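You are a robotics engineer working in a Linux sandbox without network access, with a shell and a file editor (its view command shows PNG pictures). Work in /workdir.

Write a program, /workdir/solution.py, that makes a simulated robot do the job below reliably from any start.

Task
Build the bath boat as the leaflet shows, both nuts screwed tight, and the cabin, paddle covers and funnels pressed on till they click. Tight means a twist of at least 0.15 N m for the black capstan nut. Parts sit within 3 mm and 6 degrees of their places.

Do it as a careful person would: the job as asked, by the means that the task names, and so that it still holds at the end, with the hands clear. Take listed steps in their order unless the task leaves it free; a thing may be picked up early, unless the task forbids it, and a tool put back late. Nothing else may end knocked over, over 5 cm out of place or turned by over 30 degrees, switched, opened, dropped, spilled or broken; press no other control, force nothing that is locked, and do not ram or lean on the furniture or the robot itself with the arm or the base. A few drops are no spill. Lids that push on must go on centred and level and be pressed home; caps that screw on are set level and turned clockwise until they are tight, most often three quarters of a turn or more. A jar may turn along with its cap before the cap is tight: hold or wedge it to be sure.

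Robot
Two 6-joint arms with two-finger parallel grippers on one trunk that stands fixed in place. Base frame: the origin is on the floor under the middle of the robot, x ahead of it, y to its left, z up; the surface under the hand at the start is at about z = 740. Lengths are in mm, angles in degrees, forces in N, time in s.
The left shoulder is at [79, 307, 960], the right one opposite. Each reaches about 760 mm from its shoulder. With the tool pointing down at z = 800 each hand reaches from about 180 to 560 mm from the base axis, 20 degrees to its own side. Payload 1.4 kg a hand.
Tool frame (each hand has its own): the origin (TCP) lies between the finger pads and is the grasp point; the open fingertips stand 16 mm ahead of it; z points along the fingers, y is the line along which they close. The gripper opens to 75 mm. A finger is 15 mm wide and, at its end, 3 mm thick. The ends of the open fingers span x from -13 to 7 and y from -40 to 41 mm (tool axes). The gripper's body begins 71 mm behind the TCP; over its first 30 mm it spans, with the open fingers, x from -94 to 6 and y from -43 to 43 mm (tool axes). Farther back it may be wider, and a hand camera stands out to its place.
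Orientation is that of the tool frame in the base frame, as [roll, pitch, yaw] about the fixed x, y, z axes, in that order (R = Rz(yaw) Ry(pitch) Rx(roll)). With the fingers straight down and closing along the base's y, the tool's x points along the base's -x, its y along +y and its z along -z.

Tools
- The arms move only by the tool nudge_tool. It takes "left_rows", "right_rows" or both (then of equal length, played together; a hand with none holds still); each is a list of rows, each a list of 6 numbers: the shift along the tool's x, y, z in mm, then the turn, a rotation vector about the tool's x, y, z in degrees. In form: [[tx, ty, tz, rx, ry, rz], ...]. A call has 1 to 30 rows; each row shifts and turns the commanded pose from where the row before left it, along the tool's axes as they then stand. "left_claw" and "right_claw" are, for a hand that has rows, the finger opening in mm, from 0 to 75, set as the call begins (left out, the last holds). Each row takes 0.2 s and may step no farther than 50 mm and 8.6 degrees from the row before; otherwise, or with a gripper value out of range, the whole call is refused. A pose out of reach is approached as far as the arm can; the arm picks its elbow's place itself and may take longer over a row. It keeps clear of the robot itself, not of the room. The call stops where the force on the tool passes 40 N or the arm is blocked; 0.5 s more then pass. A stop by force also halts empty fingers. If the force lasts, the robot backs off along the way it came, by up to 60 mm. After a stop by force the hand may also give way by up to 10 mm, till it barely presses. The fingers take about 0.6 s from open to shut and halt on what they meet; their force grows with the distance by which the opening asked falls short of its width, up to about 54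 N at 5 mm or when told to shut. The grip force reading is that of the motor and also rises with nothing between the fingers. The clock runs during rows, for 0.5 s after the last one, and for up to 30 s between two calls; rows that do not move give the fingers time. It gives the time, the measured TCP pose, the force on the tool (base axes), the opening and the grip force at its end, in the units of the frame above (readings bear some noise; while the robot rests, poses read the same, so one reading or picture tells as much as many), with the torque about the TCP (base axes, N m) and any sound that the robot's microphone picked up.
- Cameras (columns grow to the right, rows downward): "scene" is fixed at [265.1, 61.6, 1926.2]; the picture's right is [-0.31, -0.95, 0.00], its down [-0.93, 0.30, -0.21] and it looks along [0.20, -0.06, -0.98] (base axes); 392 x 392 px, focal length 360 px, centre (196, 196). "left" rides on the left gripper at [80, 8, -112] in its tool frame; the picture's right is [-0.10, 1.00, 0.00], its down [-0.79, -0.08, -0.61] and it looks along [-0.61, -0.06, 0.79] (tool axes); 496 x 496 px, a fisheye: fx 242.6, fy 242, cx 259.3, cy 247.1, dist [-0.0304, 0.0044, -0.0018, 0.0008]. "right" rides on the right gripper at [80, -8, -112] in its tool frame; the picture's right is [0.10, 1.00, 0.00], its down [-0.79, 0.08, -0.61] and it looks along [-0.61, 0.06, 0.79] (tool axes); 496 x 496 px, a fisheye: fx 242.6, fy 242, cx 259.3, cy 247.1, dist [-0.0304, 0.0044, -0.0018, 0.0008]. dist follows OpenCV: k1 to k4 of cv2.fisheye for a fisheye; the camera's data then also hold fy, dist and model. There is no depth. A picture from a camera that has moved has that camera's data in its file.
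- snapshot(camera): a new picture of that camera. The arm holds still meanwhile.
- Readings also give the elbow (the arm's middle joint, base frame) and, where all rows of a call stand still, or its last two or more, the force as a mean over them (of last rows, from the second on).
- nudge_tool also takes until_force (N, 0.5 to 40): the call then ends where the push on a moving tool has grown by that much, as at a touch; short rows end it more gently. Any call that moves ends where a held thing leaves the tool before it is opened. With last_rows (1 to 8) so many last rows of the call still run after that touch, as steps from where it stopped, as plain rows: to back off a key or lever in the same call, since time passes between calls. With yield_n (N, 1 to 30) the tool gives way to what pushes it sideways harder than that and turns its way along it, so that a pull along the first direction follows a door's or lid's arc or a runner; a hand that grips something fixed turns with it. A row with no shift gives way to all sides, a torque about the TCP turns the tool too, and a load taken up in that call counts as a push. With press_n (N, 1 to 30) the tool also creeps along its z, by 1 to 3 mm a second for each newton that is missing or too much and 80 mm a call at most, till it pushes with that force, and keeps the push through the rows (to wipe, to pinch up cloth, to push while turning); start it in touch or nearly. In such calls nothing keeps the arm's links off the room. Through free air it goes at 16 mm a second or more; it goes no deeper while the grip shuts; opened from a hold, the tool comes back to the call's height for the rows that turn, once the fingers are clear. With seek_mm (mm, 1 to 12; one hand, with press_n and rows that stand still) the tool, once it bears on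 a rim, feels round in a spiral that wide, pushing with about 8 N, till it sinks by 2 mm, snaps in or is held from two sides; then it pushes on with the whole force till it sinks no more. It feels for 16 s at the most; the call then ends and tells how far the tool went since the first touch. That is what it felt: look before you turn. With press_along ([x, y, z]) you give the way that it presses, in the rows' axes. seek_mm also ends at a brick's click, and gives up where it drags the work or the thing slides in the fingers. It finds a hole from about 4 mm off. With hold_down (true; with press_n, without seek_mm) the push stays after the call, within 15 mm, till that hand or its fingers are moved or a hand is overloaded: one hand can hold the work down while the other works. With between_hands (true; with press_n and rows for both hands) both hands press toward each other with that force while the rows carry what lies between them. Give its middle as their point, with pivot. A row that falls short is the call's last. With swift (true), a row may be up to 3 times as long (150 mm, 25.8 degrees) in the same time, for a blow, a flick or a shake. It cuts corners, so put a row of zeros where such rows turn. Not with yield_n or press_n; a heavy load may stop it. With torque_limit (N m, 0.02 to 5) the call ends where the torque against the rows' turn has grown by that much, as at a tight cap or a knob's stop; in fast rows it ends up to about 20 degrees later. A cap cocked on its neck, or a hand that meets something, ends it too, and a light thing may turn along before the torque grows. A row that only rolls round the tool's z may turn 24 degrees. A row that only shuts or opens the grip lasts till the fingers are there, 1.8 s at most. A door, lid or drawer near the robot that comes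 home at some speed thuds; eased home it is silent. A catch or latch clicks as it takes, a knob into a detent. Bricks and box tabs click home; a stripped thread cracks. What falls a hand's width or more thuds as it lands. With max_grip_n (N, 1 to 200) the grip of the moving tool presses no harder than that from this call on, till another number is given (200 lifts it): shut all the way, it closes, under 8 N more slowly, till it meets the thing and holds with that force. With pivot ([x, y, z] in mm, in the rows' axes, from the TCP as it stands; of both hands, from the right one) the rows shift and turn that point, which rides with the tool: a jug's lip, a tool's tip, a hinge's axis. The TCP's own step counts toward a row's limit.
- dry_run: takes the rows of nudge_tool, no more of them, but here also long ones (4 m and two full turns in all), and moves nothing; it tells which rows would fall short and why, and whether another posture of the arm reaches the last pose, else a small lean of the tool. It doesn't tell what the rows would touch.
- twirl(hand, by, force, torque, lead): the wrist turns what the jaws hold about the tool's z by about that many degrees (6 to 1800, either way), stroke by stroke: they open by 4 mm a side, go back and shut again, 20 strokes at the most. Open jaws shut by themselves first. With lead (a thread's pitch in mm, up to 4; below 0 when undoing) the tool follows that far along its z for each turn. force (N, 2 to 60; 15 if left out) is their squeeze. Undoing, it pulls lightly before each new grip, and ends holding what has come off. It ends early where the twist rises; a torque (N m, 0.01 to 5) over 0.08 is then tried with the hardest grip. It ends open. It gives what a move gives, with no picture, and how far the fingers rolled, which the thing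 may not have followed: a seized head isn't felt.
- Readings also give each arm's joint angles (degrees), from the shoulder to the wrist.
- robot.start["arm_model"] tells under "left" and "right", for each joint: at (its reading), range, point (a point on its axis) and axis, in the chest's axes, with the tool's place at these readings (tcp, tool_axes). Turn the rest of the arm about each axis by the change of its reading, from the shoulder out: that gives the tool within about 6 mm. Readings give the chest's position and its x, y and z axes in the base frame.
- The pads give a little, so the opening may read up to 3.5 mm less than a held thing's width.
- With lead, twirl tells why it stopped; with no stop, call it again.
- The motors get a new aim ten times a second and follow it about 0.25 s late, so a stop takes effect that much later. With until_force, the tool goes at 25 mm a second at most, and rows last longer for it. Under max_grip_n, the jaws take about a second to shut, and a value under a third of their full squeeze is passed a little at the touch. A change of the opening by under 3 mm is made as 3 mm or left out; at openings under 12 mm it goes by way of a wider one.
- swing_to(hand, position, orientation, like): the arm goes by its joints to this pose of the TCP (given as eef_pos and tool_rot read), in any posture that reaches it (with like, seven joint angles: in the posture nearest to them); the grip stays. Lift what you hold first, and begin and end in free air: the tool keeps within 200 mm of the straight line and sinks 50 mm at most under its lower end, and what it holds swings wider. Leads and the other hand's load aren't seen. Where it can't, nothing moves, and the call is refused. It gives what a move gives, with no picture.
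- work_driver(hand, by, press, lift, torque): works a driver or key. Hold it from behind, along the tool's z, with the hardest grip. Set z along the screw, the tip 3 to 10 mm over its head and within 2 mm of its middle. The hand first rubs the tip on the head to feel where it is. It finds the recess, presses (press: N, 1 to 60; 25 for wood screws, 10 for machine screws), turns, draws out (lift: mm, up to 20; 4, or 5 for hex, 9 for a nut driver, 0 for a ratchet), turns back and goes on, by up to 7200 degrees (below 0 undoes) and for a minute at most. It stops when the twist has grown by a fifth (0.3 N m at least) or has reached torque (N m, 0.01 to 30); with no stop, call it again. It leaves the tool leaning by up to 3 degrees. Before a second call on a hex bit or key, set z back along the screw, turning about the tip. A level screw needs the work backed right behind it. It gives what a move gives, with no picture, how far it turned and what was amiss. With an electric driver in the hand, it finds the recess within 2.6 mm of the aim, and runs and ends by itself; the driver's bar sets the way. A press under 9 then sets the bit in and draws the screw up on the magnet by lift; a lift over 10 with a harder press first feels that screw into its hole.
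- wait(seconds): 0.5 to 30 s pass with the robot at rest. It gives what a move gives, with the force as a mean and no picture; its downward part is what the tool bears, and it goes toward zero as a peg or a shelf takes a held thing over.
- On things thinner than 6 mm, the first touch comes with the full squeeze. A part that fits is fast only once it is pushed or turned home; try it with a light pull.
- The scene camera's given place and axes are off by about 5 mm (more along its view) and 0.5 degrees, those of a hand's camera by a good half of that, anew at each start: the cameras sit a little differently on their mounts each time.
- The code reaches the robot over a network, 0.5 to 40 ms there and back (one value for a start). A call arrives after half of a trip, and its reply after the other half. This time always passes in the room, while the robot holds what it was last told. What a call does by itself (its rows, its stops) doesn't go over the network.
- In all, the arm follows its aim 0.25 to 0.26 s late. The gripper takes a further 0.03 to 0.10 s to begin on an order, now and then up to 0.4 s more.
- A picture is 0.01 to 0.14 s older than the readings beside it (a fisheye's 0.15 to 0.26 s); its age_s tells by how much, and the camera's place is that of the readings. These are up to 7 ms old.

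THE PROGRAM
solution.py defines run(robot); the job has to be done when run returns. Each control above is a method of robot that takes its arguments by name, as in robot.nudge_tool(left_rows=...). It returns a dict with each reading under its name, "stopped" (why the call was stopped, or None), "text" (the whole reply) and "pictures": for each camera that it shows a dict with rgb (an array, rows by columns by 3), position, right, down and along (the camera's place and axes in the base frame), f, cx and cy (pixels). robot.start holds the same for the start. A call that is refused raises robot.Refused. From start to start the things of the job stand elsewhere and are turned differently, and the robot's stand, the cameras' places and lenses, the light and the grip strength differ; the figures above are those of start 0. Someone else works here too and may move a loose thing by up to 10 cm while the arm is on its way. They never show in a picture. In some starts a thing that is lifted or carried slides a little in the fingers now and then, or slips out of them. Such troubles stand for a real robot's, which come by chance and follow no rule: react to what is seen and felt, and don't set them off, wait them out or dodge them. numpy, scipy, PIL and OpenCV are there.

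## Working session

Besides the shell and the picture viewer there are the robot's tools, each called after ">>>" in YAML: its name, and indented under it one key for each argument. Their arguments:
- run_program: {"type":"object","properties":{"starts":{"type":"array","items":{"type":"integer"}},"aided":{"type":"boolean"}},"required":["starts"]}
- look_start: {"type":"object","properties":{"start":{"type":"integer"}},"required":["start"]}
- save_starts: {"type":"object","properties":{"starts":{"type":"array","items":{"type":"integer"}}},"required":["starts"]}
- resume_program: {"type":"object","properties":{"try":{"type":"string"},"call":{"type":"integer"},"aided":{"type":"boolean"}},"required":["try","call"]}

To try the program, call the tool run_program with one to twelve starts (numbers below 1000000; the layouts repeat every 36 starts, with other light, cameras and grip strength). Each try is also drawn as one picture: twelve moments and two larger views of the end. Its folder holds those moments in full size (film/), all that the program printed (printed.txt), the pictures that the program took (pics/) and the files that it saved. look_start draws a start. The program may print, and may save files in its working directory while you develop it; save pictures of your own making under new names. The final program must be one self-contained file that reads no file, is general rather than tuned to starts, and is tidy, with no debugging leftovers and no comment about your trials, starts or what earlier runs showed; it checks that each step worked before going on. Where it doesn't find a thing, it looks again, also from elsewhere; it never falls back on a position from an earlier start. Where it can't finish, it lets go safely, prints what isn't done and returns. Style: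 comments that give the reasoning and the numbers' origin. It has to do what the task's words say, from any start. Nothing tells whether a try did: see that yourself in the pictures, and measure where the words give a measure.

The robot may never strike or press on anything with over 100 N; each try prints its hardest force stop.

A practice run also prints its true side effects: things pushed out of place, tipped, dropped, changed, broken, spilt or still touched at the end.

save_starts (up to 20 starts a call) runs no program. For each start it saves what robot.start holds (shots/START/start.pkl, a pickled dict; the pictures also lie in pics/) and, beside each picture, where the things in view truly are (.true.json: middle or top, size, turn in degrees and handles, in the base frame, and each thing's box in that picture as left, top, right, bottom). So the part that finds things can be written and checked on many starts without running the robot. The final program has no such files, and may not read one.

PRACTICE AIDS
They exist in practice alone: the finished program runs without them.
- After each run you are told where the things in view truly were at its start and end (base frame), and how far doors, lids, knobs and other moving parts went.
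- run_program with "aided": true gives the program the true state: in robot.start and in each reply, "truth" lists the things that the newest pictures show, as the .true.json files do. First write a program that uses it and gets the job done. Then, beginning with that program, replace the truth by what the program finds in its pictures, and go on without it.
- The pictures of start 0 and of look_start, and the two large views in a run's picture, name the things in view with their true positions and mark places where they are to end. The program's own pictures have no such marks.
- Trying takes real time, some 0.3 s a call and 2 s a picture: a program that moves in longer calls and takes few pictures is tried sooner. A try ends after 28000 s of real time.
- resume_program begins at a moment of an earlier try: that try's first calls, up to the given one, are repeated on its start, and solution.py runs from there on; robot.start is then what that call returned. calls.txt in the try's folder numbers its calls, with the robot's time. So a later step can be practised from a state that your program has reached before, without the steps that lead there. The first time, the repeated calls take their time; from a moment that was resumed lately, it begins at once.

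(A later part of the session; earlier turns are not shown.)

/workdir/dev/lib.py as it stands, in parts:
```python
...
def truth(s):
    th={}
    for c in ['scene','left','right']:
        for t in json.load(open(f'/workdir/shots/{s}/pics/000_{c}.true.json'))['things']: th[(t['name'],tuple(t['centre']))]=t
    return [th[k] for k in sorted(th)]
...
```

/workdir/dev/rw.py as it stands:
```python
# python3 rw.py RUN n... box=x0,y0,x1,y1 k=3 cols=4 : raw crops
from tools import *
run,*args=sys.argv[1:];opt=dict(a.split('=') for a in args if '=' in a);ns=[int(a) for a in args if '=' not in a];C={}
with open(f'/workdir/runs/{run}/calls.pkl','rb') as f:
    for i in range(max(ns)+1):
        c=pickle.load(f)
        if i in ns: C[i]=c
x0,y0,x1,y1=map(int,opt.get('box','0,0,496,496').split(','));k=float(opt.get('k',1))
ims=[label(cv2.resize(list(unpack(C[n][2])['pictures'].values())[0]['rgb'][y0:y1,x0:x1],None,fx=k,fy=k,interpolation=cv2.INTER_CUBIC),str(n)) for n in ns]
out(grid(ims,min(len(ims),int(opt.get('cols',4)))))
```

View /workdir/tmp/m.png

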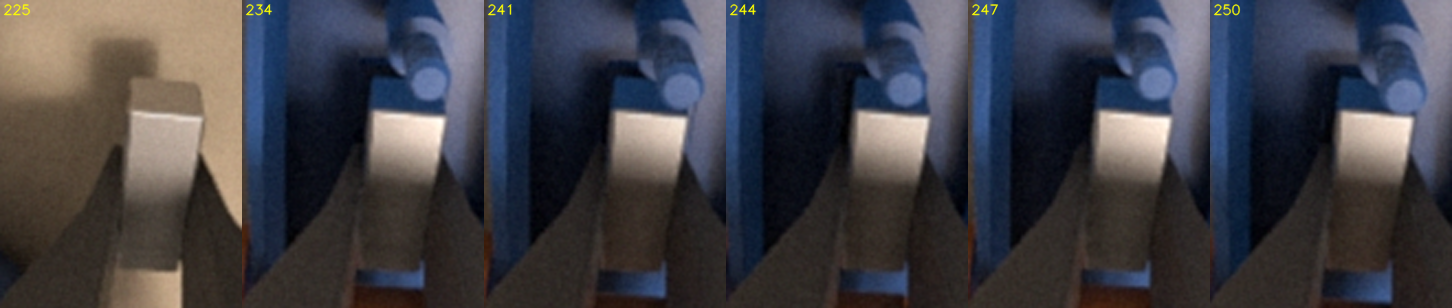

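```bash
cd /workdir/dev; export OMP_NUM_THREADS=1; python3 - <<'E'
from tools import *
for s in (0,1,7,10):
    print([ (t['size'],t['centre']) for t in truth(s) if 'bar' in t['name']])
E
cd ..; for s in 1 2 3 4 6 7 8 10; do echo "-- $s"; dev/lg 028_$s 4 | grep -E "held|pick|misfit|TRUE"; dev/lg 028_$s 4 | grep -c down; done; cat src/c_vision.py
```

```text
[([50.0, 18.0, 20.0], [298.0, -369.0, 750.0])]
[([50.0, 18.0, 20.0], [221.0, 7.0, 750.0])]
[([50.0, 18.0, 20.0], [371.0, 19.0, 750.0])]
[([50.0, 18.0, 20.0], [237.0, -60.0, 750.0])]
-- 1
 pick ballast bar left at [219 10] lean 30 w 17.6 skew 0 cost 5.4 call 179
 pick ballast bar left at [219 9] lean 20 w 17.6 skew 0 cost 5.4 call 189
 held: span 17.7 pinch [0.3 -0.2 7.8] planned [0 0 8] turned [-0.2 -0.5 -0.1]
 pick ballast bar right at [259 65] lean 0 w 17.6 skew 0 cost 0.1 call 214
 held: span 17.9 pinch [-1.2 -0.1 7.1] planned [0 0 8] turned [-0.1 -0.7 -0]
 misfit 2 [-0.6 -3.6 2.4 -6.5 0.9 0.8]
 pick ballast bar left at [378 -46] lean 7 w 17.6 skew 0 cost 0.2 call 255
 held: span 17.7 pinch [-0.7 0.2 6.6] planned [0 0 8] turned [0.2 -0.3 0.4]
 misfit 2 [0.1 -0.2 -0 0.4 -0.2 0.2]
 TRUE ballast bar [0.3 0.7 0.4] yaw -180.0 tilt 0 hull [389.0, 0.0, 770.0] -104.0
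4
-- 2
 pick ballast bar right at [295 -236] lean 0 w 17.6 skew 0 cost 2.4 call 223
 held: span 17.7 pinch [0.6 0 8.4] planned [0 0 8] turned [0 -0.4 0.5]
 misfit 2 [-0.6 -0.5 -0.5 -0.1 -0.5 0]
 TRUE ballast bar [-0.9 1.4 0.4] yaw -180.0 tilt 0 hull [394.0, -1.0, 770.0] 92.0
1
-- 3
 pick ballast bar left at [220 190] lean 30 w 17.6 skew 0 cost 4.1 call 180
 held: span 17.7 pinch [-0.8 -0.1 10.8] planned [-0 0 8] turned [0.1 -6.6 -0.7]
 pick ballast bar left at [414 272] lean 0 w 17.6 skew 0 cost 0.1 call 201
 held: span 17.7 pinch [-0.2 0.4 7.2] planned [0 0 8] turned [0.2 -0.1 0]
 misfit 2 [0.4 0.4 0.3 0.4 -0.3 -0.7]
 TRUE ballast bar [-1 -1 0.4] yaw 0.0 tilt 0 hull [402.0, 12.0, 770.0] 90.0
3
-- 4
 pick ballast bar right at [286 -332] lean 10 w 17.6 skew 0 cost 2.5 call 178
 held: span 17.6 pinch [0.7 -0.1 10.7] planned [0 0 11] turned [0.1 -0.4 0.5]
 misfit 2 [0.5 0.1 0.1 -0.3 -1.7 0.9]
 TRUE ballast bar [0.3 0 0.4] yaw 1.0 tilt 0 hull [389.0, -5.0, 770.0] 84.0
1
-- 6
 pick ballast bar right at [680 -227] lean 40 w 17.6 skew 0 cost 6.0 call 178
 held: span 17.6 pinch [-0.5 -0 11.2] planned [0 0 11] turned [0.2 0.4 -0.4]
 misfit 2 [0.9 0.9 -0.4 0.8 -2.2 -0.2]
 TRUE ballast bar [-0.7 0.1 0.4] yaw -180.0 tilt 0 hull [383.0, 18.0, 770.0] -84.0
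2
-- 7
 pick ballast bar right at [292 -87] lean 0 w 17.6 skew 0 cost 0.1 call 213
 held: span 17.8 pinch [-3.5 0.5 10.1] planned [0 0 8] turned [0.5 -3 0.3]
 misfit 2 [0.2 -3.6 2.2 -6.7 -0.7 0.7]
 pick ballast bar left at [411 -64] lean 17 w 17.6 skew 0 cost 1.3 call 262
 held: span 17.8 pinch [0.5 0.1 10.3] planned [0 0 11] turned [-0.3 0.6 0.4]
 misfit 2 [0.1 -0.3 -0.2 0.2 0.3 -0.4]
 TRUE ballast bar [0.3 0.8 0.4] yaw -1.0 tilt 0 hull [405.0, -10.0, 770.0] -85.0
6
-- 8
 pick ballast bar right at [488 -115] lean 0 w 17.6 skew 0 cost 0.1 call 185
 held: span 17.6 pinch [-0.5 -0.1 8.6] planned [0 0 8] turned [-0.5 -0.4 0.4]
 misfit 2 [-0 -0.8 -0.7 -1 -0.7 0.8]
 TRUE ballast bar [0.2 -1 0.4] yaw 1.0 tilt 0 hull [401.0, 0.0, 770.0] -84.0
5
-- 10
 pick ballast bar left at [243 -56] lean 0 w 17.6 skew 0 cost 1.6 call 202
 held: span 17.6 pinch [-1.6 -0 6.8] planned [0 0 8] turned [0.1 -0.6 0.9]
 pick ballast bar right at [256 -54] lean 0 w 17.6 skew 0 cost 0.1 call 510
 held: span 17.6 pinch [0.3 -0.2 8.6] planned [0 0 8] turned [-0.1 0.3 0.1]
 misfit 2 [-0.5 -0.9 0.1 -0.2 -0.8 -0.3]
 TRUE ballast bar [0.8 -0.5 0.4] yaw 0.0 tilt 0 hull [382.0, 13.0, 770.0] -100.0
42
from a_geometry import *

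# -------------------------------------------------------------------- vision

TABLE_Z = 740.0
TABLE_RGB = np.array([170.0, 150.0, 123.0])   # pictures are scaled so that the table has this colour

# Chroma is red - green and blue - green, both over the brightness. Sheen and shade move a paint along
# a line in it. Per colour: that line's two ends, the spread about it, and the range of brightness (table: 1).
PAINT = {
    TABLE: ((0.11, -0.15), (0.25, -0.31), 0.025, (0.45, 1.08)), BLUE: ((-0.08, 0.2), (-0.55, 0.85), 0.09, (0.1, 1.1)),
    BROWN: ((0.46, -0.37), (0.7, -0.5), 0.05, (0.15, 1.1)), ORANGE: ((0.7, -0.52), (1.1, -0.7), 0.07, (0.25, 1.2)),
    YELLOW: ((0.22, -0.62), (0.42, -0.95), 0.1, (0.3, 1.5)), TEAL: ((-0.35, -0.18), (-0.9, -0.18), 0.07, (0.15, 1.1)),
    GREEN: ((-0.22, -0.42), (-0.72, -0.8), 0.09, (0.15, 1.3)), RED: ((0.7, -0.17), (1.45, -0.15), 0.08, (0.15, 1.2)),
    PURPLE: ((0.3, 0.25), (0.65, 0.95), 0.12, (0.15, 1.1)), WHITE: ((0.03, -0.08), (0.1, -0.13), 0.035, (1.12, 4)),
    CREAM: ((0.03, -0.12), (0.17, -0.3), 0.035, (1.2, 4)), STEEL: ((-0.02, -0.03), (0.08, -0.1), 0.025, (0.85, 4)),
    BLACK: ((0.05, -0.06), (0.2, -0.24), 0.04, (0.0, 0.43)), WOOD: ((0.33, -0.33), (0.48, -0.42), 0.04, (0.25, 1.2)),
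    PANE: ((-0.05, -0.02), (-0.4, 0.25), 0.06, (0.1, 0.75)), HAND: ((0.07, -0.08), (0.23, -0.26), 0.04, (0.0, 0.48)),
    SHADED: ((0.02, -0.06), (0.25, -0.31), 0.04, (0.35, 4)),
}
NEUTRAL = PALE + (BLACK, HAND, STRIPED, SHADED)
TONE = np.zeros(SHADED + 2)   # 1: brighter than whatever borders on it, -1: darker
TONE[[WHITE, CREAM]], TONE[[BLACK, HAND, PANE]] = 1, -1


def chroma(rgb):
    light = rgb.mean(-1) + 3
    return (rgb[..., 0] - rgb[..., 1]) / light, (rgb[..., 2] - rgb[..., 1]) / light, light / TABLE_RGB.mean()


def likeness(features, colour, lenient=False):
    """0 to 1: how well pixels match a colour. Lenient, it lets deep shade pass, and sheen that halves the chroma."""
    if colour == GLARE:
        return np.full(features[0].shape, 0.8)
    if colour == STRIPED:
        return np.maximum(likeness(features, RED, lenient), likeness((*features[:2], features[2] + 0.5), WHITE, lenient))
    u, v, light = features
    if colour == BLACK:   # it may gleam, and is a plain grey then
        light = np.where(u - v < 0.2, np.minimum(light, np.maximum(0.3, light - 0.55)), light)
    (u0, v0), (u1, v1), spread, (darkest, brightest) = PAINT[colour]
    grain = 0.006 / light   # dark pixels are grainier
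    if lenient:
        u0, v0, spread, grain = (u0 + 0.06) / 2, (v0 - 0.06) / 2, 1.25 * spread, 2.5 * grain
        darkest, brightest = 0.3 * darkest, 1.4 * brightest
    u, v, du, dv = u - u0, v - v0, u1 - u0, v1 - v0
    along = np.clip((u * du + v * dv) / (du * du + dv * dv), 0, 1)
    off = ((u - along * du) ** 2 + (v - along * dv) ** 2) / (spread + grain) ** 2
    off = off + (np.maximum(np.maximum(darkest - light, light - brightest), 0) / 0.06) ** 2
    return 1 / (1 + off * off / 8)


class Picture:
    """One picture with its lens. self.T is the camera's pose (x right, y down, z ahead)."""

    def __init__(self, data, usual=TABLE_RGB):
        self.focal = np.array([data['f'], data['fy']], float)
        self.centre = np.array([data['cx'], data['cy']], float)
        self.dist = np.array(data['dist'], float)
        axes = Rotation.from_matrix(np.c_[data['right'], data['down'], data['along']]).as_matrix()
        self.T = frame(axes, data['position'])
        self.raw = np.asarray(data['rgb'])
        self.size = self.raw.shape[0]
        self.table = self.table_colour(usual)
        gain = (TABLE_RGB / self.table).astype(np.float32)
        self.rgb = self.raw * gain
        self.rgb[(self.raw > 248).all(-1)] = 255 * gain.min()   # burnt out, so there is no cast to undo
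        self.rgb /= self.lighting()[..., None]
        self.maps = {}

    def table_colour(self, usual):
        """The median colour where the middle of the table is in view: it undoes colour cast and exposure."""
        pixels = np.stack(np.meshgrid(*[np.arange(0, self.size, 5)] * 2), -1).reshape(-1, 2)
        x, y, _ = self.on_plane(pixels, TABLE_Z).T
        rgb = self.raw[pixels[:, 1], pixels[:, 0]].astype(float)
        u, v, light = chroma(rgb)
        table = (np.abs(x - 460) < 170) & (np.abs(y) < 450) & (np.hypot(u - 0.15, v + 0.2) < 0.15) & (light > 0.5)
        return np.median(rgb[table], axis=0) if table.sum() > 150 else usual

    def lighting(self):
        """How bright the table is round each pixel: this takes out the arm's soft shadow."""
        u, v, light = chroma(cv2.resize(self.rgb, None, fx=0.25, fy=0.25, interpolation=cv2.INTER_AREA))
        weight, local = likeness((u, v, np.minimum(light, 1)), TABLE), 1.0
        for above in (1.5, 1.15, 1.12, 1.12):
            w = (weight * (light < above * local) * (light > 0.72 * local)).astype(np.float32)
            local = (cv2.GaussianBlur(w * light, (0, 0), 6) + 0.02) / (cv2.GaussianBlur(w, (0, 0), 6) + 0.02)
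        return cv2.resize(local.astype(np.float32), (self.size, self.size))

    def on_plane(self, pixels, z):
        """Where the rays through these pixels meet a level plane; far off if they don't."""
        rays = self.rays(pixels) @ self.T[:3, :3].T
        return self.T[:3, 3] + rays * ((z - self.T[2, 3]) / np.minimum(rays[..., 2:], -0.02))

    def project(self, X):
        """Pixels of points given in the camera's frame."""
        r = np.hypot(X[..., 0], X[..., 1]) + 1e-9
        theta = np.arctan2(r, X[..., 2])
        t2, k = np.minimum(theta * theta, 2), self.dist
        return self.centre + self.focal * X[..., :2] * (theta * (1 + t2 * (k[0] + t2 * (k[1] + t2 * (k[2] + t2 * k[3])))) / r)[..., None]

    def rays(self, pixels):
        xy = (np.asarray(pixels, float) - self.centre) / self.focal
        bent = np.linalg.norm(xy, axis=-1, keepdims=True) + 1e-9
        theta, k = bent, self.dist
        for _ in range(5):
            t2 = theta * theta
            theta = bent / (1 + t2 * (k[0] + t2 * (k[1] + t2 * (k[2] + t2 * k[3]))))
        return np.concatenate([xy * np.sin(theta) / bent, np.cos(theta)], -1)

    def shows(self, pixels, margin=5):
        inside = (pixels.min(-1) > margin) & (pixels.max(-1) < self.size - 1 - margin)
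        return inside & (np.linalg.norm(pixels - self.centre, axis=-1) < 252 - margin)   # the fisheye's circle

    def sample(self, pixels, image=None):
        flat = pixels.reshape(len(pixels), -1, 2).astype(np.float32)
        image = self.rgb if image is None else image
        values = cv2.remap(image, flat, None, cv2.INTER_LINEAR, borderMode=cv2.BORDER_REPLICATE)
        return values.reshape(pixels.shape[:-1] + image.shape[2:])

    def likeness(self, colour):
        if colour not in self.maps:
            self.maps[colour] = (255 * likeness(chroma(cv2.GaussianBlur(self.rgb, (0, 0), 0.7)), colour)).astype(np.uint8)
        return self.maps[colour] / np.float32(255)


class Edges:
    """The edge points of a shape that a picture should show, with the colours on both sides."""

    def __init__(self, picture, shape, T, others=(), spacing=1.5):
        scale = picture.focal[0] / max(np.linalg.norm(apply(T, shape.middle)), 90)
        stride = max(1, int(spacing / (scale * shape.spacing)))
        point, tangent, concave = shape.outline(-T[:3, :3].T @ T[:3, 3], stride)
        P = apply(T, point)
        keep = picture.shows(picture.project(P)) & (P[:, 2] > 5)
        bodies = [(shape, T)] + list(others)
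        distance = np.linalg.norm(P, axis=1)
        keep[keep] = cast_scene(bodies, unit(P[keep]))[0] > distance[keep] - 0.7
        point, tangent, concave, P, distance = point[keep], tangent[keep], concave[keep], P[keep], distance[keep]
        pixel = picture.project(P)
        along = picture.project(P + 0.1 * tangent @ T[:3, :3].T) - pixel
        length = np.linalg.norm(along, axis=1) * 10 * shape.spacing * stride
        normal = unit(along)[:, ::-1] * [1, -1]
        probes = picture.rays(np.vstack([pixel + s * normal for s in (-0.25, 0.25, -1.8, 1.8)]))
        depth, colour, owner = (x.reshape(4, -1) for x in cast_scene(bodies, probes, picture.T[2, :3]))
        # Drop points that something nearer borders on, those that aren't on this shape's skin,
        # and creases so close to a border that the picture can't show the two apart.
        keep = ~((owner > 0) & (depth < distance - 2)).any(0) & (owner[:2] == 0).any(0)
        keep &= (colour[0] != colour[1]) | ((colour[2] == colour[0]) & (colour[3] == colour[0]))
        keep &= (colour[0] == colour[1]) | (colour[2] != colour[3])
        solid = (colour != UNKNOWN) & (colour != GLARE) & (owner == 0)
        colour = colour[2:]
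        keep &= solid[:2].any(0) & solid[2:].any(0)
        self.point, self.tangent, self.colour = point[keep], tangent[keep], colour[:, keep]
        self.border = (self.colour[0] != self.colour[1]) & (self.colour != GLARE).all(0)
        # A shaded pale face against the table hardly shows, and its own shadow is easily taken for it.
        self.border &= ~((self.colour == SHADED).any(0) & (self.colour == UNKNOWN).any(0))
        self.hued = self.border & ~np.isin(self.colour, NEUTRAL + (UNKNOWN, PANE)).all(0)
        self.weight = (np.minimum(length, 6) * np.where(concave, 0.25, 1))[keep] * np.where(self.border, 1, 0.6)
        self.place(picture, T)

    def place(self, picture, T):
        P, tangent = apply(T, self.point), self.tangent @ T[:3, :3].T
        self.pixel = picture.project(P)
        self.normal = unit(picture.project(P + 0.1 * tangent) - self.pixel)[:, ::-1] * [1, -1]
        across = unit(cross(P, tangent))
        gain = 10 * ((picture.project(P + 0.1 * across) - self.pixel) * self.normal).sum(1, keepdims=True)
        self.jacobian = gain * np.c_[across, cross(P - T[:3, 3], across) * RAD]

    def search(self, picture, reach):
        """For each point, the offset (px) of the best edge along its normal and a 0 to 1 trust in it."""
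        step = 0.5 if reach < 5 else 1.0
        lag = int(round(2 / step))
        s = np.arange(-int(reach / step) - lag, int(reach / step) + lag + 1) * step
        line = self.pixel[:, None] + s[:, None] * self.normal[:, None]
        aside = 0.7 * self.normal[:, None, ::-1] * [1, -1]
        profile = (picture.sample(line + aside) + picture.sample(line - aside)) / 2
        features = chroma(profile)
        like = np.zeros((2,) + profile.shape[:2])
        for colour in set(self.colour.ravel()) - {UNKNOWN}:
            rows = (self.colour == colour).any(0)
            sure, may = np.zeros_like(like)
            sure[rows], may[rows] = (likeness([f[rows] for f in features], SHADED if colour in PALE else colour, lenient)
                                     for lenient in (False, True))
            for side in (0, 1):
                like[side] += may * (self.colour[side] == colour)[:, None]
                free = (self.colour[side] == UNKNOWN) & (self.colour[1 - side] == colour)
                like[side][free] = 1 - (0.5 if colour in NEUTRAL else 0.85) * sure[free]
        fits = (0.08 + like[0][:, :-2 * lag]) * (0.08 + like[1][:, 2 * lag:])
        tone = ((TONE[self.colour[1]] - TONE[self.colour[0]]) * ~self.hued)[:, None]
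        fits *= np.where(tone * (features[2][:, 2 * lag:] - features[2][:, :-2 * lag]) < 0, 0.2, 1)
        if reach < 5:   # gloss may falsify any colour, so close by a sharp edge counts for something anyway
            fits = np.minimum(fits + 0.3, 1.1)
        # Shadow and shading scale a colour. The direction in colour space that best tells the two sides
        # apart (Fisher's) therefore discounts both, and a shadow beside an edge doesn't shift it.
        before, after = profile[:, :-2 * lag], profile[:, 2 * lag:]
        direction = after - before
        spread_a, spread_b = 0.1 * before, 0.1 * after
        noise = 5.0 ** 2
        aa, bb, ab = noise + (spread_a ** 2).sum(-1), noise + (spread_b ** 2).sum(-1), (spread_a * spread_b).sum(-1)
        da, db, det = (direction * spread_a).sum(-1), (direction * spread_b).sum(-1), aa * bb - ab * ab
        direction = (direction - spread_a * ((bb * da - ab * db) / det)[..., None]
                     - spread_b * ((aa * db - ab * da) / det)[..., None]) / noise
        direction /= np.sqrt(np.maximum((direction * (after - before)).sum(-1), 1e-6))[..., None]
        half = max(1, lag // 2)
        slope = profile[:, 2 * half:] - profile[:, :-2 * half]
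        n = fits.shape[1]
        left, mid, right = ((slope[:, lag - half + k:lag - half + k + n] * direction).sum(-1) for k in (-1, 0, 1))
        peak = (mid >= left) & (mid > right) & (mid > 0)
        strength = np.where(peak, mid ** 2 / (mid ** 2 + np.where(self.hued, 1.0, 0.2)[:, None]), 0) * fits
        s = s[lag:-lag]
        best = np.argmax(strength * np.exp(-0.5 * (s / (0.7 * reach)) ** 2), axis=1)
        rows = np.arange(len(best))
        left, mid, right = left[rows, best], mid[rows, best], right[rows, best]
        fraction = np.clip(0.5 * (right - left) / np.maximum(2 * mid - left - right, 1e-6), -0.5, 0.5)
        # Light bleeds into the dark side of an edge: by 0.4 px at full contrast, as parts of known size show.
        before, after = before[rows, best].mean(1), after[rows, best].mean(1)
        return s[best] + step * fraction + 0.4 * (after - before) / (after + before + 1), np.minimum(strength[rows, best], 1)


class Fit:
    """A pose in the camera's frame and its information matrix.

    score is the share of the outline (length, in px) that matched; support is that share among
    the edges which fix the worst direction: long sides that match don't vouch for the ends.
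    """

    def __init__(self, T, information=np.zeros((6, 6)), score=0.0, support=0.0, length=0.0):
        self.T, self.information, self.score, self.support, self.length = T, information, score, support, length
        self.merit = score + 0.5 * support if length > 25 else 0.0


def fit_pose(picture, shape, T, prior, others=(), reaches=(6, 4, 2.5, 2), anchor=None, spacing=1.5):
    """Pull a shape's outline onto the picture's edges. prior is the information that ties it to anchor."""
    anchor = T if anchor is None else anchor
    edges = None
    for k, reach in enumerate(reaches):
        if edges is None or k == len(reaches) - 1 or moved > 1.5:
            edges, moved = Edges(picture, shape, T, others, spacing if reach < 5 else max(spacing, 3)), 0
        else:
            edges.place(picture, T)
        if len(edges.point) < 8:
            return Fit(T)
        offset, trust = edges.search(picture, reach)
        if reach > 5:   # from afar only borders between colours can be told apart
            trust = trust * edges.border
        J, step = edges.jacobian, np.zeros(6)
        for width in np.geomspace(0.6 * reach, max(0.45, 0.18 * reach), 6):
            # Edge errors are about 0.4 px and alike over some 8 px of outline.
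            weight = edges.weight * trust / (1 + ((offset - J @ step) / width) ** 2) ** 1.5 / (8 * 0.4 ** 2)
            information = (J.T * weight) @ J
            step = np.linalg.solve(information + prior + 1e-6 * np.eye(6),
                                   J.T @ (weight * offset) + prior @ twist_to(T, anchor))
        moved += np.abs(J @ step).max()
        T = twisted(T, step)
    allowed = max(0.7, 0.5 * picture.focal[0] / np.linalg.norm(apply(T, shape.middle)))   # px; the shapes are good to 0.5 mm
    good = trust * np.exp(-0.5 * ((offset - J @ step) / allowed) ** 2)
    weight = edges.weight * np.where(edges.border, 1, 0.35)
    support = eigh((J.T * weight * good) @ J + 3 * prior, (J.T * weight) @ J + 3 * prior, eigvals_only=True)[0]
    return Fit(T, information, weight @ good / weight.sum(), support, weight.sum())


def search_pose(picture, shape, T, covariance, others=()):
    """fit_pose, searching as widely as the covariance of the expected pose T calls for."""
    edges = Edges(picture, shape, T, others, 6)
    if len(edges.point) < 4:
        return Fit(T)
    reach = min(2.5 * np.sqrt(((edges.jacobian @ covariance) * edges.jacobian).sum(1).max()), 40)
    reaches = [r for r in (32, 20, 12, 7, 4.5) if r < 1.5 * reach] + [3, 2, 2]
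    return fit_pose(picture, shape, T, np.linalg.inv(covariance), others, reaches)
```

```bash
cd /workdir; dev/lg 028_8 7 | grep -A200 " screw" | head -60; for s in 4 6 10; do echo "-- $s"; dev/lg 028_$s 7 "see " | grep -A200 " screw" | grep -v tighten; done
```

```text
 screw right 125 180 3.072407960862656 0.0
 #453 see r deck 1.07/352 hull! 0.00/0
 SETBACK the fingers missed the second nut
 #462 see r deck 0.99/465 hull! 0.00/0 nut 1.02/137
 #464 see r deck 0.94/640 hull! 0.00/0 nut 1.07/137
 misfit 2 [0.6 0.1 6.3 -5.5 -0.8 0]
 SETBACK the second nut does not sit right
 pick second nut right at [439 -83] lean 5 w 26 skew 0 cost 0.1 call 467
 #470 see r nut 0.88/145
 #473 see r nut 0.82/171
 #479 see r nut 0.76/125
 held: span 25.0 pinch [0.8 0.1 7] planned [0 0 8] turned [-0.2 -0.8 -0.1]
 insert second nut lean 11 call 479
 vantage 80 [25 245] 1.0 300 130
 #485 see r nut 0.90/122 deck 0.96/479 hull! 0.00/24
 #486 see l deck 1.13/423 hull 1.31/175 nut 1.30/34
 #488 see r nut 1.06/117 deck 1.22/439 hull! 0.00/0
 #489 see l deck 1.18/425 hull 1.32/162 nut 1.17/32
 hover [0 0] [-2.2 -1 3] [-0.2 -0.2 -0] [-0.1 -0.2 0.4]
 #491 see r nut 1.06/117 deck 1.12/416 hull! 0.00/0
 #492 see l deck 1.15/423 hull 1.32/161 nut 1.37/31
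 hover [0 0] [-0.6 0.1 2.4] [0.1 0.2 -0.1] [0.4 0 0.8]
 down [0.2 0.4 -5.9] [0.1 -0.2 0.7]
 #494 see r nut 0.99/109 deck 1.15/415 hull! 0.00/0
 #495 see l deck 1.18/415 hull 1.31/146 nut 1.16/33
 there [0.3 0.2 7.8] [-2.7 -5.1 -0.2] [0.1 -0.2 0.7]
 #497 see r nut 1.16/113 deck 1.16/362 hull! 0.00/0
 #498 see l deck 1.21/423 hull 1.31/171 nut 1.13/34
 #500 see r nut 1.04/112 deck 1.21/394 hull! 0.00/0
 #501 see l deck 1.16/422 hull 1.31/158 nut 1.16/34
 hover [0.2 0] [1.1 0.2 1.5] [-1.2 -2 -0.3] [-0.2 -0.4 0.8]
 down [1.6 0.4 -0.3] [-0.6 -0.1 1.9]
 #504 see r nut 1.02/112 deck 1.16/376 hull! 0.00/0
 #505 see l deck 1.18/422 hull 1.30/163 nut 1.19/33
 hover [0 0] [-1.5 1.5 4.6] [1.7 3.2 0] [-0.2 0 0.6]
 #507 see r nut 1.05/111 deck 1.21/396 hull! 0.00/0
 #508 see l deck 1.20/421 hull 1.32/163 nut 1.12/33
 hover [0 0] [1.2 -0.7 2.9] [-1.9 -2.9 0] [-0.3 -0.5 0.7]
 #510 see r nut 1.04/111 deck 1.19/362 hull! 0.00/0
 #511 see l deck 1.20/422 hull 1.31/164 nut 1.00/36
 hover [0 0] [-0.8 0.3 3.9] [-0.1 -0.2 -0.1] [0 0.1 0.7]
 down [0.3 0.1 -4.2] [-0.1 -0.1 1]
 home [0 -0.3 8.8] [-1.1 0.1 3.5]
 #514 see r nut 0.99/110 deck 1.17/435 hull! 0.00/0
 #515 see l deck 1.17/413 hull 1.33/148 nut 0.92/36
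 there [-0.1 0.2 8.1] [-0.6 -1.2 -0.2] [-1.1 0.1 3.5]
 #519 see l deck 1.20/424 hull 1.30/146 nut 1.00/83
 #520 see r deck 1.21/371 hull! 0.00/0 nut 1.06/139
 misfit 2 [-0.2 0.2 7.1 1.7 0.2 0]
 screw right 125 180 3.102156747247234 7.128746932257059
 #524 see r deck 1.20/404 hull! 0.00/0
 stroke 179 [2.3 1.8 1.3] [-0.06, -0.12, 0.05] 26.7 [-0.4 1.3 -2.1]
 #529 see r deck 1.25/388 hull! 0.00/0
 stroke 179 [2.2 0.2 1.4] [-0.1, 0.16, 0.07] 26.5 [-1 2.2 1]
 #536 see r deck 1.14/398 hull! 0.00/0
 stroke 179 [2.1 0.9 1.3] [-0.2, 0.13, 0.04] 26.5 [-0.4 1.7 0.7]
 #543 see r deck 1.21/347 hull! 0.00/0
 stroke 180 [0.3 0.8 -0.5] [-0.09, 0.08, 0.01] 26.2 [0 2.1 -0.3]
 #550 see r deck 1.16/379 hull! 0.00/0
 stroke 180 [2 0.6 2] [-0.04, -0.08, 0.07] 26.2 [0.9 -1.2 -0.6]
-- 4
 screw left 70 180 3.05372468403609 7.4589169586208754
 stroke 179 [0.2 -1.1 0.2] [-0.05, 0.04, 0.04] 25.6 [0.8 2.5 -1]
 stroke 179 [0.1 0 0] [-0.02, 0.06, 0.05] 25.0 [0.4 2.8 -1.2]
 stroke 179 [2.5 -1.6 0.8] [-0.06, 0.12, 0.04] 25.0 [2.8 1 1]
 stroke 179 [1.2 -0.7 1.9] [-0.01, 0.07, 0.04] 25.0 [0.6 0.3 0]
 stroke 179 [0.9 -0.1 0.3] [-0.16, -0.03, 0.01] 25.0 [-0.1 -0.4 0]
 stroke 180 [2.3 -2.1 0.8] [0.0, 0.2, 0.02] 25.0 [-1.3 0.1 -0.9]
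 stroke 179 [2 -1.5 2] [0.09, 0.2, 0.03] 25.0 [1.5 0.7 0.1]
 stroke 179 [1.7 -0.6 1.8] [-0.18, 0.04, 0.03] 25.0 [-0.1 -1.1 -1.8]
 stroke 179 [1.4 -0.2 -0.3] [-0.13, 0.13, 0.01] 25.0 [0.5 -0.2 -1]
 stroke 179 [2.7 -2.4 1.1] [-0.14, 0.05, 0.02] 25.0 [0.6 0.3 -0.3]
 stroke 180 [1.6 -0.9 1.1] [0.13, 0.2, 0.04] 25.0 [-0.7 0.1 -2.3]
 stroke 179 [0.9 -0.4 1.5] [-0.16, 0.09, -0.03] 25.0 [-0.6 -0.6 -0.9]
 #495 {'stopped': 'stopped in row 4 (left hand): the torque grew by the amount asked; the commanded pose is no
 stroke 20 [-0.6 -0.7 0.1] [0.14, -0.1, 0.02] 24.6 [3.2 -3.2 2.3]
 misfit 1 [-0.2 -0.2 -1 -2.2 2.1 0]
 TRUE second nut [0.3 0 0] yaw -80.0 tilt 0 hull [400.0, -10.0, 770.0] 85.0
 cpu 7
-- 6
 screw right 135 180 3.0724554626677336 5.621864534264432
 SETBACK the fingers missed the second nut
 misfit 2 [0.3 -0.1 6.2 -0.5 1 -0]
 screw right 130 180 3.1511468528505455 6.236160649090493
 stroke 180 [0.1 -0.6 -0.5] [-0.02, -0.03, 0.02] 26.2 [-0.1 2.2 -0.8]
 stroke 180 [0.1 0 -0.2] [-0.05, -0.02, 0.04] 26.0 [-0.1 -0.3 -0.2]
 stroke 180 [1.3 0.4 0.5] [-0.04, -0.06, 0.02] 25.8 [-0.7 1 -0.6]
 stroke 180 [0.6 0.6 0.9] [-0.15, -0.01, -0.04] 25.6 [-0.1 0.7 -0.6]
 stroke 179 [1.1 0.5 0.6] [0.02, -0.13, 0.01] 25.6 [0.2 1.6 -0.6]
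 stroke 180 [1.7 1.1 0.5] [-0.18, 0.09, 0.02] 25.6 [-1.1 -0.5 -3.7]
 stroke 180 [3 2 1.5] [-0.23, 0.14, 0.0] 25.2 [-0.6 0.6 -0.2]
 stroke 180 [-0.1 0.8 0.2] [-0.06, 0.06, -0.01] 25.2 [-1.1 0.6 -0.4]
 stroke 179 [1.5 -0.2 1.1] [0.07, -0.15, 0.03] 25.2 [-1.4 0.9 -3.8]
 stroke 180 [0.3 -0.3 0.6] [-0.02, -0.09, 0.03] 25.2 [0.6 -0 -0.9]
 stroke 180 [1.2 0.1 1.7] [0.0, 0.11, 0.04] 25.2 [-1 0.3 -1.5]
 stroke 180 [2.1 -0.4 1.1] [0.0, -0.11, 0.03] 25.0 [0.5 1.2 -0.6]
 #500 {'stopped': 'stopped in row 3 (right hand): the torque grew by the amount asked; the commanded pose is n
 stroke 22 [0.9 0 2.9] [0.12, -0.15, 0.05] 24.6 [0.2 0.2 -0.4]
 misfit 1 [0.4 -0.2 -0.4 -1.4 0.4 -0]
 TRUE second nut [0.6 -0.1 0] yaw -168.0 tilt 0 hull [391.0, 32.0, 770.0] -83.0
 cpu 10
-- 10
 screw right 140 180 3.0589318151365634 7.173039256416359
 SETBACK the fingers missed the second nut
 misfit 2 [0.3 -0.2 6.9 -0.6 1.1 -0]
 screw right 135 180 3.0854287970250116 6.85879789228909
 stroke 180 [1.7 1.4 -0.4] [-0.13, 0.09, 0.05] 25.0 [0.1 2.6 0.6]
 stroke 179 [0.6 0.2 1] [0.06, -0.04, 0.06] 25.0 [0.7 2.4 1.9]
 stroke 180 [2.1 0.3 0.9] [0.14, -0.09, 0.04] 25.2 [-0.5 2.2 -0.7]
 stroke 179 [0.9 0 1.4] [0.19, -0.16, 0.04] 25.2 [-0 1.4 -1.2]
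 stroke 180 [2.2 0.7 -0.1] [0.04, -0.03, 0.02] 25.2 [-0.3 0.6 -1.3]
 stroke 180 [2.7 0.3 0] [0.06, 0.01, 0.05] 25.2 [-0.3 1.1 -1.1]
 stroke 179 [1.1 -0.6 1] [0.09, -0.18, 0.02] 25.2 [0.1 1 -1.9]
 stroke 180 [2 0.8 1.5] [-0.06, -0.15, 0.03] 25.2 [-0.9 0.4 -0.4]
 stroke 180 [1.4 1.5 -0.5] [0.02, 0.08, 0.03] 25.0 [-0.2 0 -1.9]
 stroke 179 [1.6 0.8 1.8] [-0.03, -0.16, 0.02] 25.2 [0 -0.3 -1.3]
 stroke 180 [3.8 0.6 0.8] [-0.29, 0.14, 0.03] 25.2 [-0.4 0.3 -1.4]
 #789 {'stopped': 'stopped in row 26 (right hand): the torque grew by the amount asked; the commanded pose is 
 stroke 184 [0.5 -0.3 3.2] [-0.14, 0.15, 0.01] 24.8 [-0.2 -0.7 0.1]
 misfit 1 [0 0.3 -1.1 1.7 2.1 0]
 TRUE second nut [-0.6 -0.2 0] yaw 5.0 tilt 0 hull [389.0, 26.0, 770.0] -100.0
 cpu 9
```

```bash
cd /workdir; cat dev/cl.py; dev/lg 028_8 7 | grep -B14 -m1 " screw"; cd dev; export OMP_NUM_THREADS=1; python3 cl.py 028_start8 450 461 hull | cut -c1-220; cd ..; dev/lg 028_8 7 "see " | tail -32
```

```text
# python3 cl.py RUN a b [names]: calls with pose, force, truth
from tools import *
run,a,b=sys.argv[1],int(sys.argv[2]),int(sys.argv[3]);side=None
with open(f'/workdir/runs/{run}/calls.pkl','rb') as f:
    for i in range(b+1):
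        n,kw,r=pickle.load(f)
        side=kw.get('hand') or kw.get('camera') or ('left' if 'left_rows' in kw else 'right')
        if i<a: continue
        if n=='snapshot':
            print(i,'snap',' '.join(f"{k} {t['centre']} y{t['yaw']:.0f} t{t['tilt']}" for k in sys.argv[4:] for t in r.get('truth',[]) if k in t['name']))
        else: print(i,n[:5],side[0],len(kw.get(side+'_rows',[])),r[side+'_eef_pos'],r[side+'_tool_rot'],'F',r.get(side+'_mean force',r[side+'_force']),'w',r[side+'_grip_width'],r['stopped'] or '',r.get('heard') or '')
 #434 see r deck 0.98/329 hull 1.24/100 nut 1.21/81
 #436 see l nut 0.95/142 deck 1.28/391 hull! 0.00/0
 #437 see r deck 1.08/327 hull 1.28/69 nut 1.01/79
 hover [0 0] [-1.4 0.8 3.7] [0.1 0.3 -0] [-0.3 0.2 0.8]
 #439 see l nut 1.00/142 deck 1.31/391 hull! 0.00/0
 #440 see r deck 1.04/324 hull 1.28/68 nut 1.07/78
 hover [0 0] [-0.1 -1.2 4.1] [-0.2 -0.1 -0] [0.2 -0.4 0.8]
 down [-0.3 -0.7 -5.5] [0.4 -0.2 1]
 #442 see l nut 0.87/124 deck 1.29/408 hull! 0.00/0
 #443 see r deck 1.06/317 hull 1.25/63 nut 0.90/77
 there [0.1 -0.1 8.7] [-0.6 0 0.2] [0.4 -0.2 1]
 #447 see r deck 1.07/423 hull 1.27/63 nut 0.90/124
 #448 see l deck 1.28/474 hull! 0.00/0 nut 1.26/102
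 misfit 2 [0.7 0.7 -1.6 -0.6 0.4 -0]
 screw right 125 180 3.072407960862656 0.0
450 nudge l 25 [297.3, 348.8, 1050.1] [-179.5, 13.5, -167.8] F [1.0, 0.1, 1.11] w 35.1  
451 nudge r 30 [430.6, -135.9, 881.4] [-177.5, 1.0, -70.8] F [-0.2, -1.3, 1.3] w 40.7  
452 nudge r 8 [423.0, -83.2, 838.9] [179.5, 0.6, -49.8] F [-2.34, -1.88, 0.22] w 40.7  
453 snap hull [407.0, -2.0, 770.0] y-85 t0
454 nudge r 5 [426.1, -82.9, 827.1] [178.9, -1.1, -49.1] F [-0.45, 1.68, 11.66] w 40.9  
455 nudge r 4 [426.0, -83.1, 826.7] [178.9, -0.9, -49.0] F [-0.4, 1.9, 14.87] w 40.9  
456 nudge r 4 [426.1, -83.2, 826.7] [179.2, -0.7, -49.1] F [-0.65, 1.88, 15.55] w 40.9  
457 nudge r 5 [424.6, -85.3, 826.8] [177.7, -0.4, -49.2] F [-1.96, -2.32, 8.04] w 0.0  
458 swing r 0 [424.5, -85.6, 828.3] [177.6, -0.8, -49.0] F [1.6, 1.9, 1.7] w 0.0  
459 nudge r 2 [424.8, -86.5, 828.1] [177.6, -0.8, -49.1] F [-0.25, -0.16, 2.24] w 12.0  
460 nudge r 6 [423.3, -86.9, 852.4] [176.7, -0.8, -48.9] F [-0.12, -0.39, -0.99] w 12.0  
461 nudge r 9 [388.1, -53.7, 861.9] [-178.8, -15.2, -54.3] F [1.81, 2.02, -0.01] w 74.5  
 down [0.2 0.4 -5.9] [0.1 -0.2 0.7]
 there [0.3 0.2 7.8] [-2.7 -5.1 -0.2] [0.1 -0.2 0.7]
 hover [0.2 0] [1.1 0.2 1.5] [-1.2 -2 -0.3] [-0.2 -0.4 0.8]
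 down [1.6 0.4 -0.3] [-0.6 -0.1 1.9]
 hover [0 0] [-1.5 1.5 4.6] [1.7 3.2 0] [-0.2 0 0.6]
 hover [0 0] [1.2 -0.7 2.9] [-1.9 -2.9 0] [-0.3 -0.5 0.7]
 hover [0 0] [-0.8 0.3 3.9] [-0.1 -0.2 -0.1] [0 0.1 0.7]
 down [0.3 0.1 -4.2] [-0.1 -0.1 1]
 home [0 -0.3 8.8] [-1.1 0.1 3.5]
 there [-0.1 0.2 8.1] [-0.6 -1.2 -0.2] [-1.1 0.1 3.5]
 misfit 2 [-0.2 0.2 7.1 1.7 0.2 0]
 screw right 125 180 3.102156747247234 7.128746932257059
 stroke 179 [2.3 1.8 1.3] [-0.06, -0.12, 0.05] 26.7 [-0.4 1.3 -2.1]
 stroke 179 [2.2 0.2 1.4] [-0.1, 0.16, 0.07] 26.5 [-1 2.2 1]
 stroke 179 [2.1 0.9 1.3] [-0.2, 0.13, 0.04] 26.5 [-0.4 1.7 0.7]
 stroke 180 [0.3 0.8 -0.5] [-0.09, 0.08, 0.01] 26.2 [0 2.1 -0.3]
 stroke 180 [2 0.6 2] [-0.04, -0.08, 0.07] 26.2 [0.9 -1.2 -0.6]
 stroke 180 [2.3 0.7 0.5] [-0.06, 0.02, 0.02] 25.6 [1.3 -0.9 -1.5]
 stroke 180 [0.8 1 0.3] [0.09, -0.12, 0.04] 25.0 [-0.6 -0.2 -1.1]
 stroke 180 [1.8 1.7 1.5] [-0.12, 0.11, 0.03] 25.0 [-2.6 1 -0.5]
 stroke 179 [1 1.7 1.3] [-0.15, 0.1, -0.02] 24.8 [-1.2 2.3 -1.2]
 stroke 179 [1.6 0.1 1.7] [-0.03, -0.27, 0.04] 25.0 [0.4 3 -1.2]
 stroke 179 [0.6 0.3 0.4] [0.03, -0.23, 0.02] 25.0 [-0.2 2.2 -2.4]
 stroke 179 [1.2 0.6 1.3] [0.01, -0.18, 0.05] 25.0 [-1 1.7 -0.6]
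 #591 {'stopped': 'stopped in row 5 (right hand): the torque grew by the amount asked; the commanded pose is n
 tighten 3 0.13 0.13 [-1.6 -0.5 15.4]
 tighten 6 0.23 0.23 [-1.1 -0.9 16.8]
 tighten 9 0.29 0.29 [-1.7 -1.7 17.6]
 stroke 32 [-2.1 -1.8 3.3] [0.15, -0.25, 0.06] 24.8 [1.1 0.2 -0.5]
 misfit 1 [-0.2 0.1 -0.4 -1.8 0 0]
 TRUE second nut [-0.8 0.3 0] yaw -169.0 tilt 0 hull [362.0, -21.0, 770.0] -51.0
 cpu 14
```

```bash
cd /workdir/dev; export OMP_NUM_THREADS=1; python3 cl.py 028_start8 522 600 hull | cut -c1-120 | awk 'NR<16 || /snap/ || NR>66'; python3 lk.py 028_start8 453:second 524:second half=120 N=500
```

```text
522 nudge l 4 [296.2, 347.2, 1051.2] [-179.5, 13.8, -167.7] F [1.28, 0.11, 1.15] w 75.0  
523 nudge r 8 [419.0, -89.0, 844.9] [179.4, -0.7, -48.2] F [-0.81, -0.23, 0.63] w 39.9  
524 snap hull [357.0, -24.0, 770.0] y-51 t0
525 nudge r 5 [418.1, -89.4, 812.9] [179.0, 0.1, -49.2] F [0.01, 0.62, 0.9] w 39.9  
526 nudge r 5 [416.3, -88.6, 811.1] [178.9, 0.3, -49.0] F [0.02, -0.75, 7.83] w 26.7  
527 nudge r 27 [410.1, -94.0, 811.0] [-178.8, 0.3, 131.6] F [2.3, 1.8, 1.3] w 26.7  
528 nudge r 29 [417.2, -91.2, 813.5] [178.4, -0.3, -49.0] F [2.1, 1.6, -0.49] w 39.7  
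529 snap hull [357.0, -24.0, 770.0] y-51 t0
530 nudge r 3 [417.5, -87.6, 816.2] [179.1, 0.1, -48.7] F [2.07, 1.36, -0.21] w 39.7  
531 nudge r 3 [416.6, -86.5, 813.5] [179.2, 0.0, -48.5] F [0.25, 0.35, 0.91] w 39.7  
532 nudge r 3 [419.0, -89.6, 814.1] [179.1, 0.0, -49.0] F [-2.19, -1.35, -0.41] w 39.7  
533 nudge r 5 [417.7, -89.0, 813.4] [178.8, 0.3, -49.0] F [1.86, 0.58, 10.47] w 26.5  
534 nudge r 27 [410.0, -93.2, 813.5] [-179.3, 0.0, 131.6] F [2.2, 0.2, 1.4] w 26.5  
535 nudge r 29 [414.1, -88.8, 811.8] [178.6, 0.5, -49.0] F [1.63, 1.38, -0.5] w 39.5  
536 snap hull [357.0, -24.0, 770.0] y-51 t0
543 snap hull [357.0, -24.0, 770.0] y-51 t0
550 snap hull [358.0, -24.0, 770.0] y-50 t0
555 snap hull [358.0, -24.0, 770.0] y-50 t0
560 snap hull [358.0, -23.0, 770.0] y-50 t0
565 snap hull [358.0, -23.0, 770.0] y-50 t0
569 snap hull [357.0, -24.0, 770.0] y-51 t0
573 snap hull [358.0, -24.0, 770.0] y-51 t0
578 snap hull [359.0, -23.0, 770.0] y-50 t0
584 snap hull [359.0, -23.0, 770.0] y-50 t0
588 nudge r 29 [420.1, -87.0, 807.3] [178.5, 0.0, -49.0] F [1.17, 0.82, -0.45] w 39.9  
589 snap hull [359.0, -23.0, 770.0] y-50 t0
590 nudge r 5 [419.6, -86.1, 805.9] [178.4, 0.3, -49.0] F [-1.14, -1.47, 6.39] w 25.0  
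591 nudge r 27 [423.2, -88.6, 807.4] [178.4, -0.9, -75.4] F [-0.4, 1.0, 0.0] w 25.0 stopped in row 5 (right hand): the t
592 nudge r 4 [422.4, -88.1, 805.3] [178.3, -0.5, -75.3] F [-0.14, 0.77, 14.04] w 24.8  
593 nudge r 3 [422.3, -88.2, 805.1] [178.3, -0.5, -75.7] F [-1.61, -0.53, 15.36] w 24.8  
594 nudge r 3 [422.2, -88.4, 805.0] [178.4, -0.5, -78.2] F [-1.06, -0.95, 16.76] w 24.8  
595 nudge r 3 [422.1, -88.6, 804.9] [178.4, -0.6, -80.9] F [-1.67, -1.69, 17.62] w 24.8  
596 swing r 0 [422.7, -89.1, 807.1] [178.7, -1.0, -80.7] F [-2.1, -1.8, 3.3] w 24.8  
597 nudge r 2 [422.6, -88.8, 806.9] [178.7, -0.8, -80.7] F [0.66, 0.81, 0.87] w 39.7  
598 nudge r 8 [423.3, -90.0, 852.8] [178.6, -0.8, -80.8] F [-0.27, 0.41, -1.12] w 39.7  
599 snap hull [362.0, -21.0, 770.0] y-51 t0
600 nudge r 26 [483.5, -285.2, 821.3] [-179.1, -1.1, -173.1] F [-3.65, 0.04, 0.03] w 51.7  
```

View /workdir/tmp/m.png

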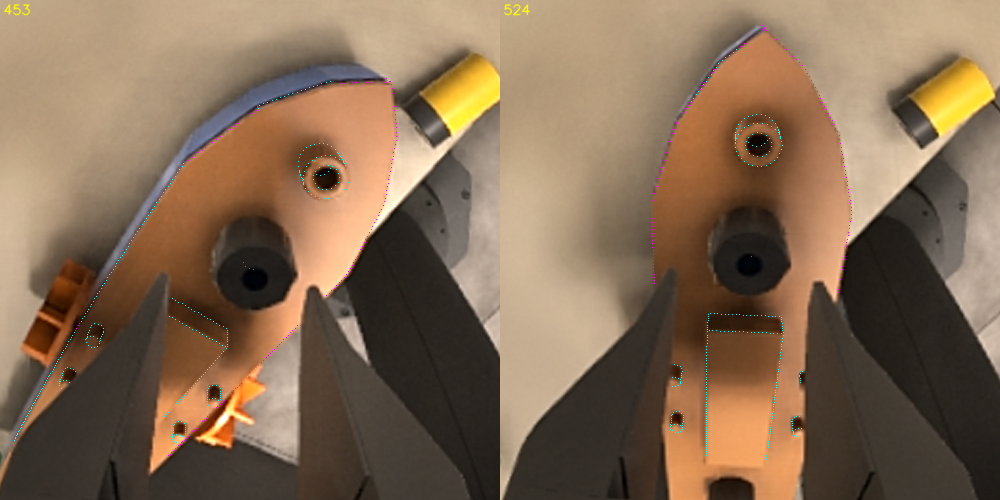

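```bash
cd /workdir/dev; export OMP_NUM_THREADS=1; python3 cl.py 028_start8 460 490 hull | cut -c1-120;  python3 rw.py 028_start8 453 464
```

```text
460 nudge r 6 [423.3, -86.9, 852.4] [176.7, -0.8, -48.9] F [-0.12, -0.39, -0.99] w 12.0  
461 nudge r 9 [388.1, -53.7, 861.9] [-178.8, -15.2, -54.3] F [1.81, 2.02, -0.01] w 74.5  
462 snap hull [417.0, 5.0, 770.0] y-82 t0
463 nudge r 12 [419.6, -78.2, 882.0] [175.3, 12.0, -56.6] F [-2.3, -1.29, -0.55] w 74.5  
464 snap hull [417.0, 5.0, 770.0] y-82 t0
465 swing r 0 [419.8, -77.7, 882.2] [175.4, 11.9, -56.6] F [-0.2, 0.6, 0.5] w 74.5  
466 nudge r 2 [419.8, -77.7, 882.1] [175.4, 11.9, -56.6] F [-0.26, -0.2, 0.0] w 74.5  
467 nudge r 6 [421.6, -77.5, 913.9] [175.2, 11.9, -56.7] F [-1.63, -1.03, -1.1] w 74.5  
468 nudge r 30 [414.6, -84.1, 861.8] [-178.2, -5.7, 126.8] F [3.0, 1.6, -1.0] w 41.8  
469 nudge r 5 [424.9, -84.0, 857.3] [-177.5, -4.8, 114.8] F [1.18, 0.65, -0.1] w 41.8  
470 snap hull [417.0, 5.0, 770.0] y-82 t0
471 nudge r 5 [422.4, -86.3, 821.0] [-176.8, -6.3, 113.6] F [0.34, 0.28, 0.48] w 41.8  
472 nudge r 3 [426.4, -83.4, 831.2] [-177.9, -5.8, 114.2] F [-0.05, -0.22, -1.28] w 41.8  
473 snap hull [417.0, 5.0, 770.0] y-82 t0
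474 nudge r 4 [422.8, -80.3, 812.4] [-178.1, -6.3, 114.0] F [0.31, -0.46, 0.75] w 41.8  
475 nudge r 3 [425.0, -84.1, 812.2] [-178.1, -6.0, 113.4] F [-1.56, -0.02, -0.13] w 41.8  
476 nudge r 3 [424.2, -81.4, 811.8] [-178.0, -6.0, 113.6] F [-1.79, -0.92, 0.12] w 41.8  
477 nudge r 2 [425.3, -81.1, 812.3] [-178.2, -5.8, 113.6] F [-1.38, -0.39, 0.16] w 25.0  
478 nudge r 10 [424.1, -87.5, 836.4] [-177.0, -4.1, 113.4] F [0.57, -0.07, -4.8] w 25.0  
479 snap hull [415.0, -4.0, 784.0] y-81 t6
480 nudge r 30 [387.7, -104.7, 843.7] [-177.1, -2.1, -155.2] F [0.8, 1.3, -0.8] w 25.0  
481 nudge r 30 [429.0, -82.2, 843.6] [178.8, -10.3, -59.6] F [-0.3, 0.0, 0.0] w 25.0  
482 nudge r 4 [430.8, -78.7, 843.3] [178.4, -10.3, -56.5] F [-0.51, -0.36, 0.54] w 25.0  
483 nudge l 30 [467.3, 109.2, 859.4] [-118.6, -41.2, -144.2] F [-1.5, -0.2, 0.5] w 75.0  
484 nudge l 3 [467.3, 109.1, 859.4] [-118.6, -41.2, -144.2] F [-0.15, 0.2, 0.47] w 75.0  
485 snap hull [357.0, -25.0, 770.0] y-51 t0
486 snap hull [357.0, -25.0, 770.0] y-51 t0
487 nudge r 13 [413.0, -87.6, 823.2] [177.9, -10.8, -24.8] F [-0.09, -0.16, 0.43] w 25.0  
488 snap hull [357.0, -25.0, 770.0] y-51 t0
489 snap hull [357.0, -25.0, 770.0] y-51 t0
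490 nudge r 10 [414.5, -86.3, 822.5] [178.0, -10.3, -24.9] F [0.41, 0.01, 0.85] w 25.0  
```

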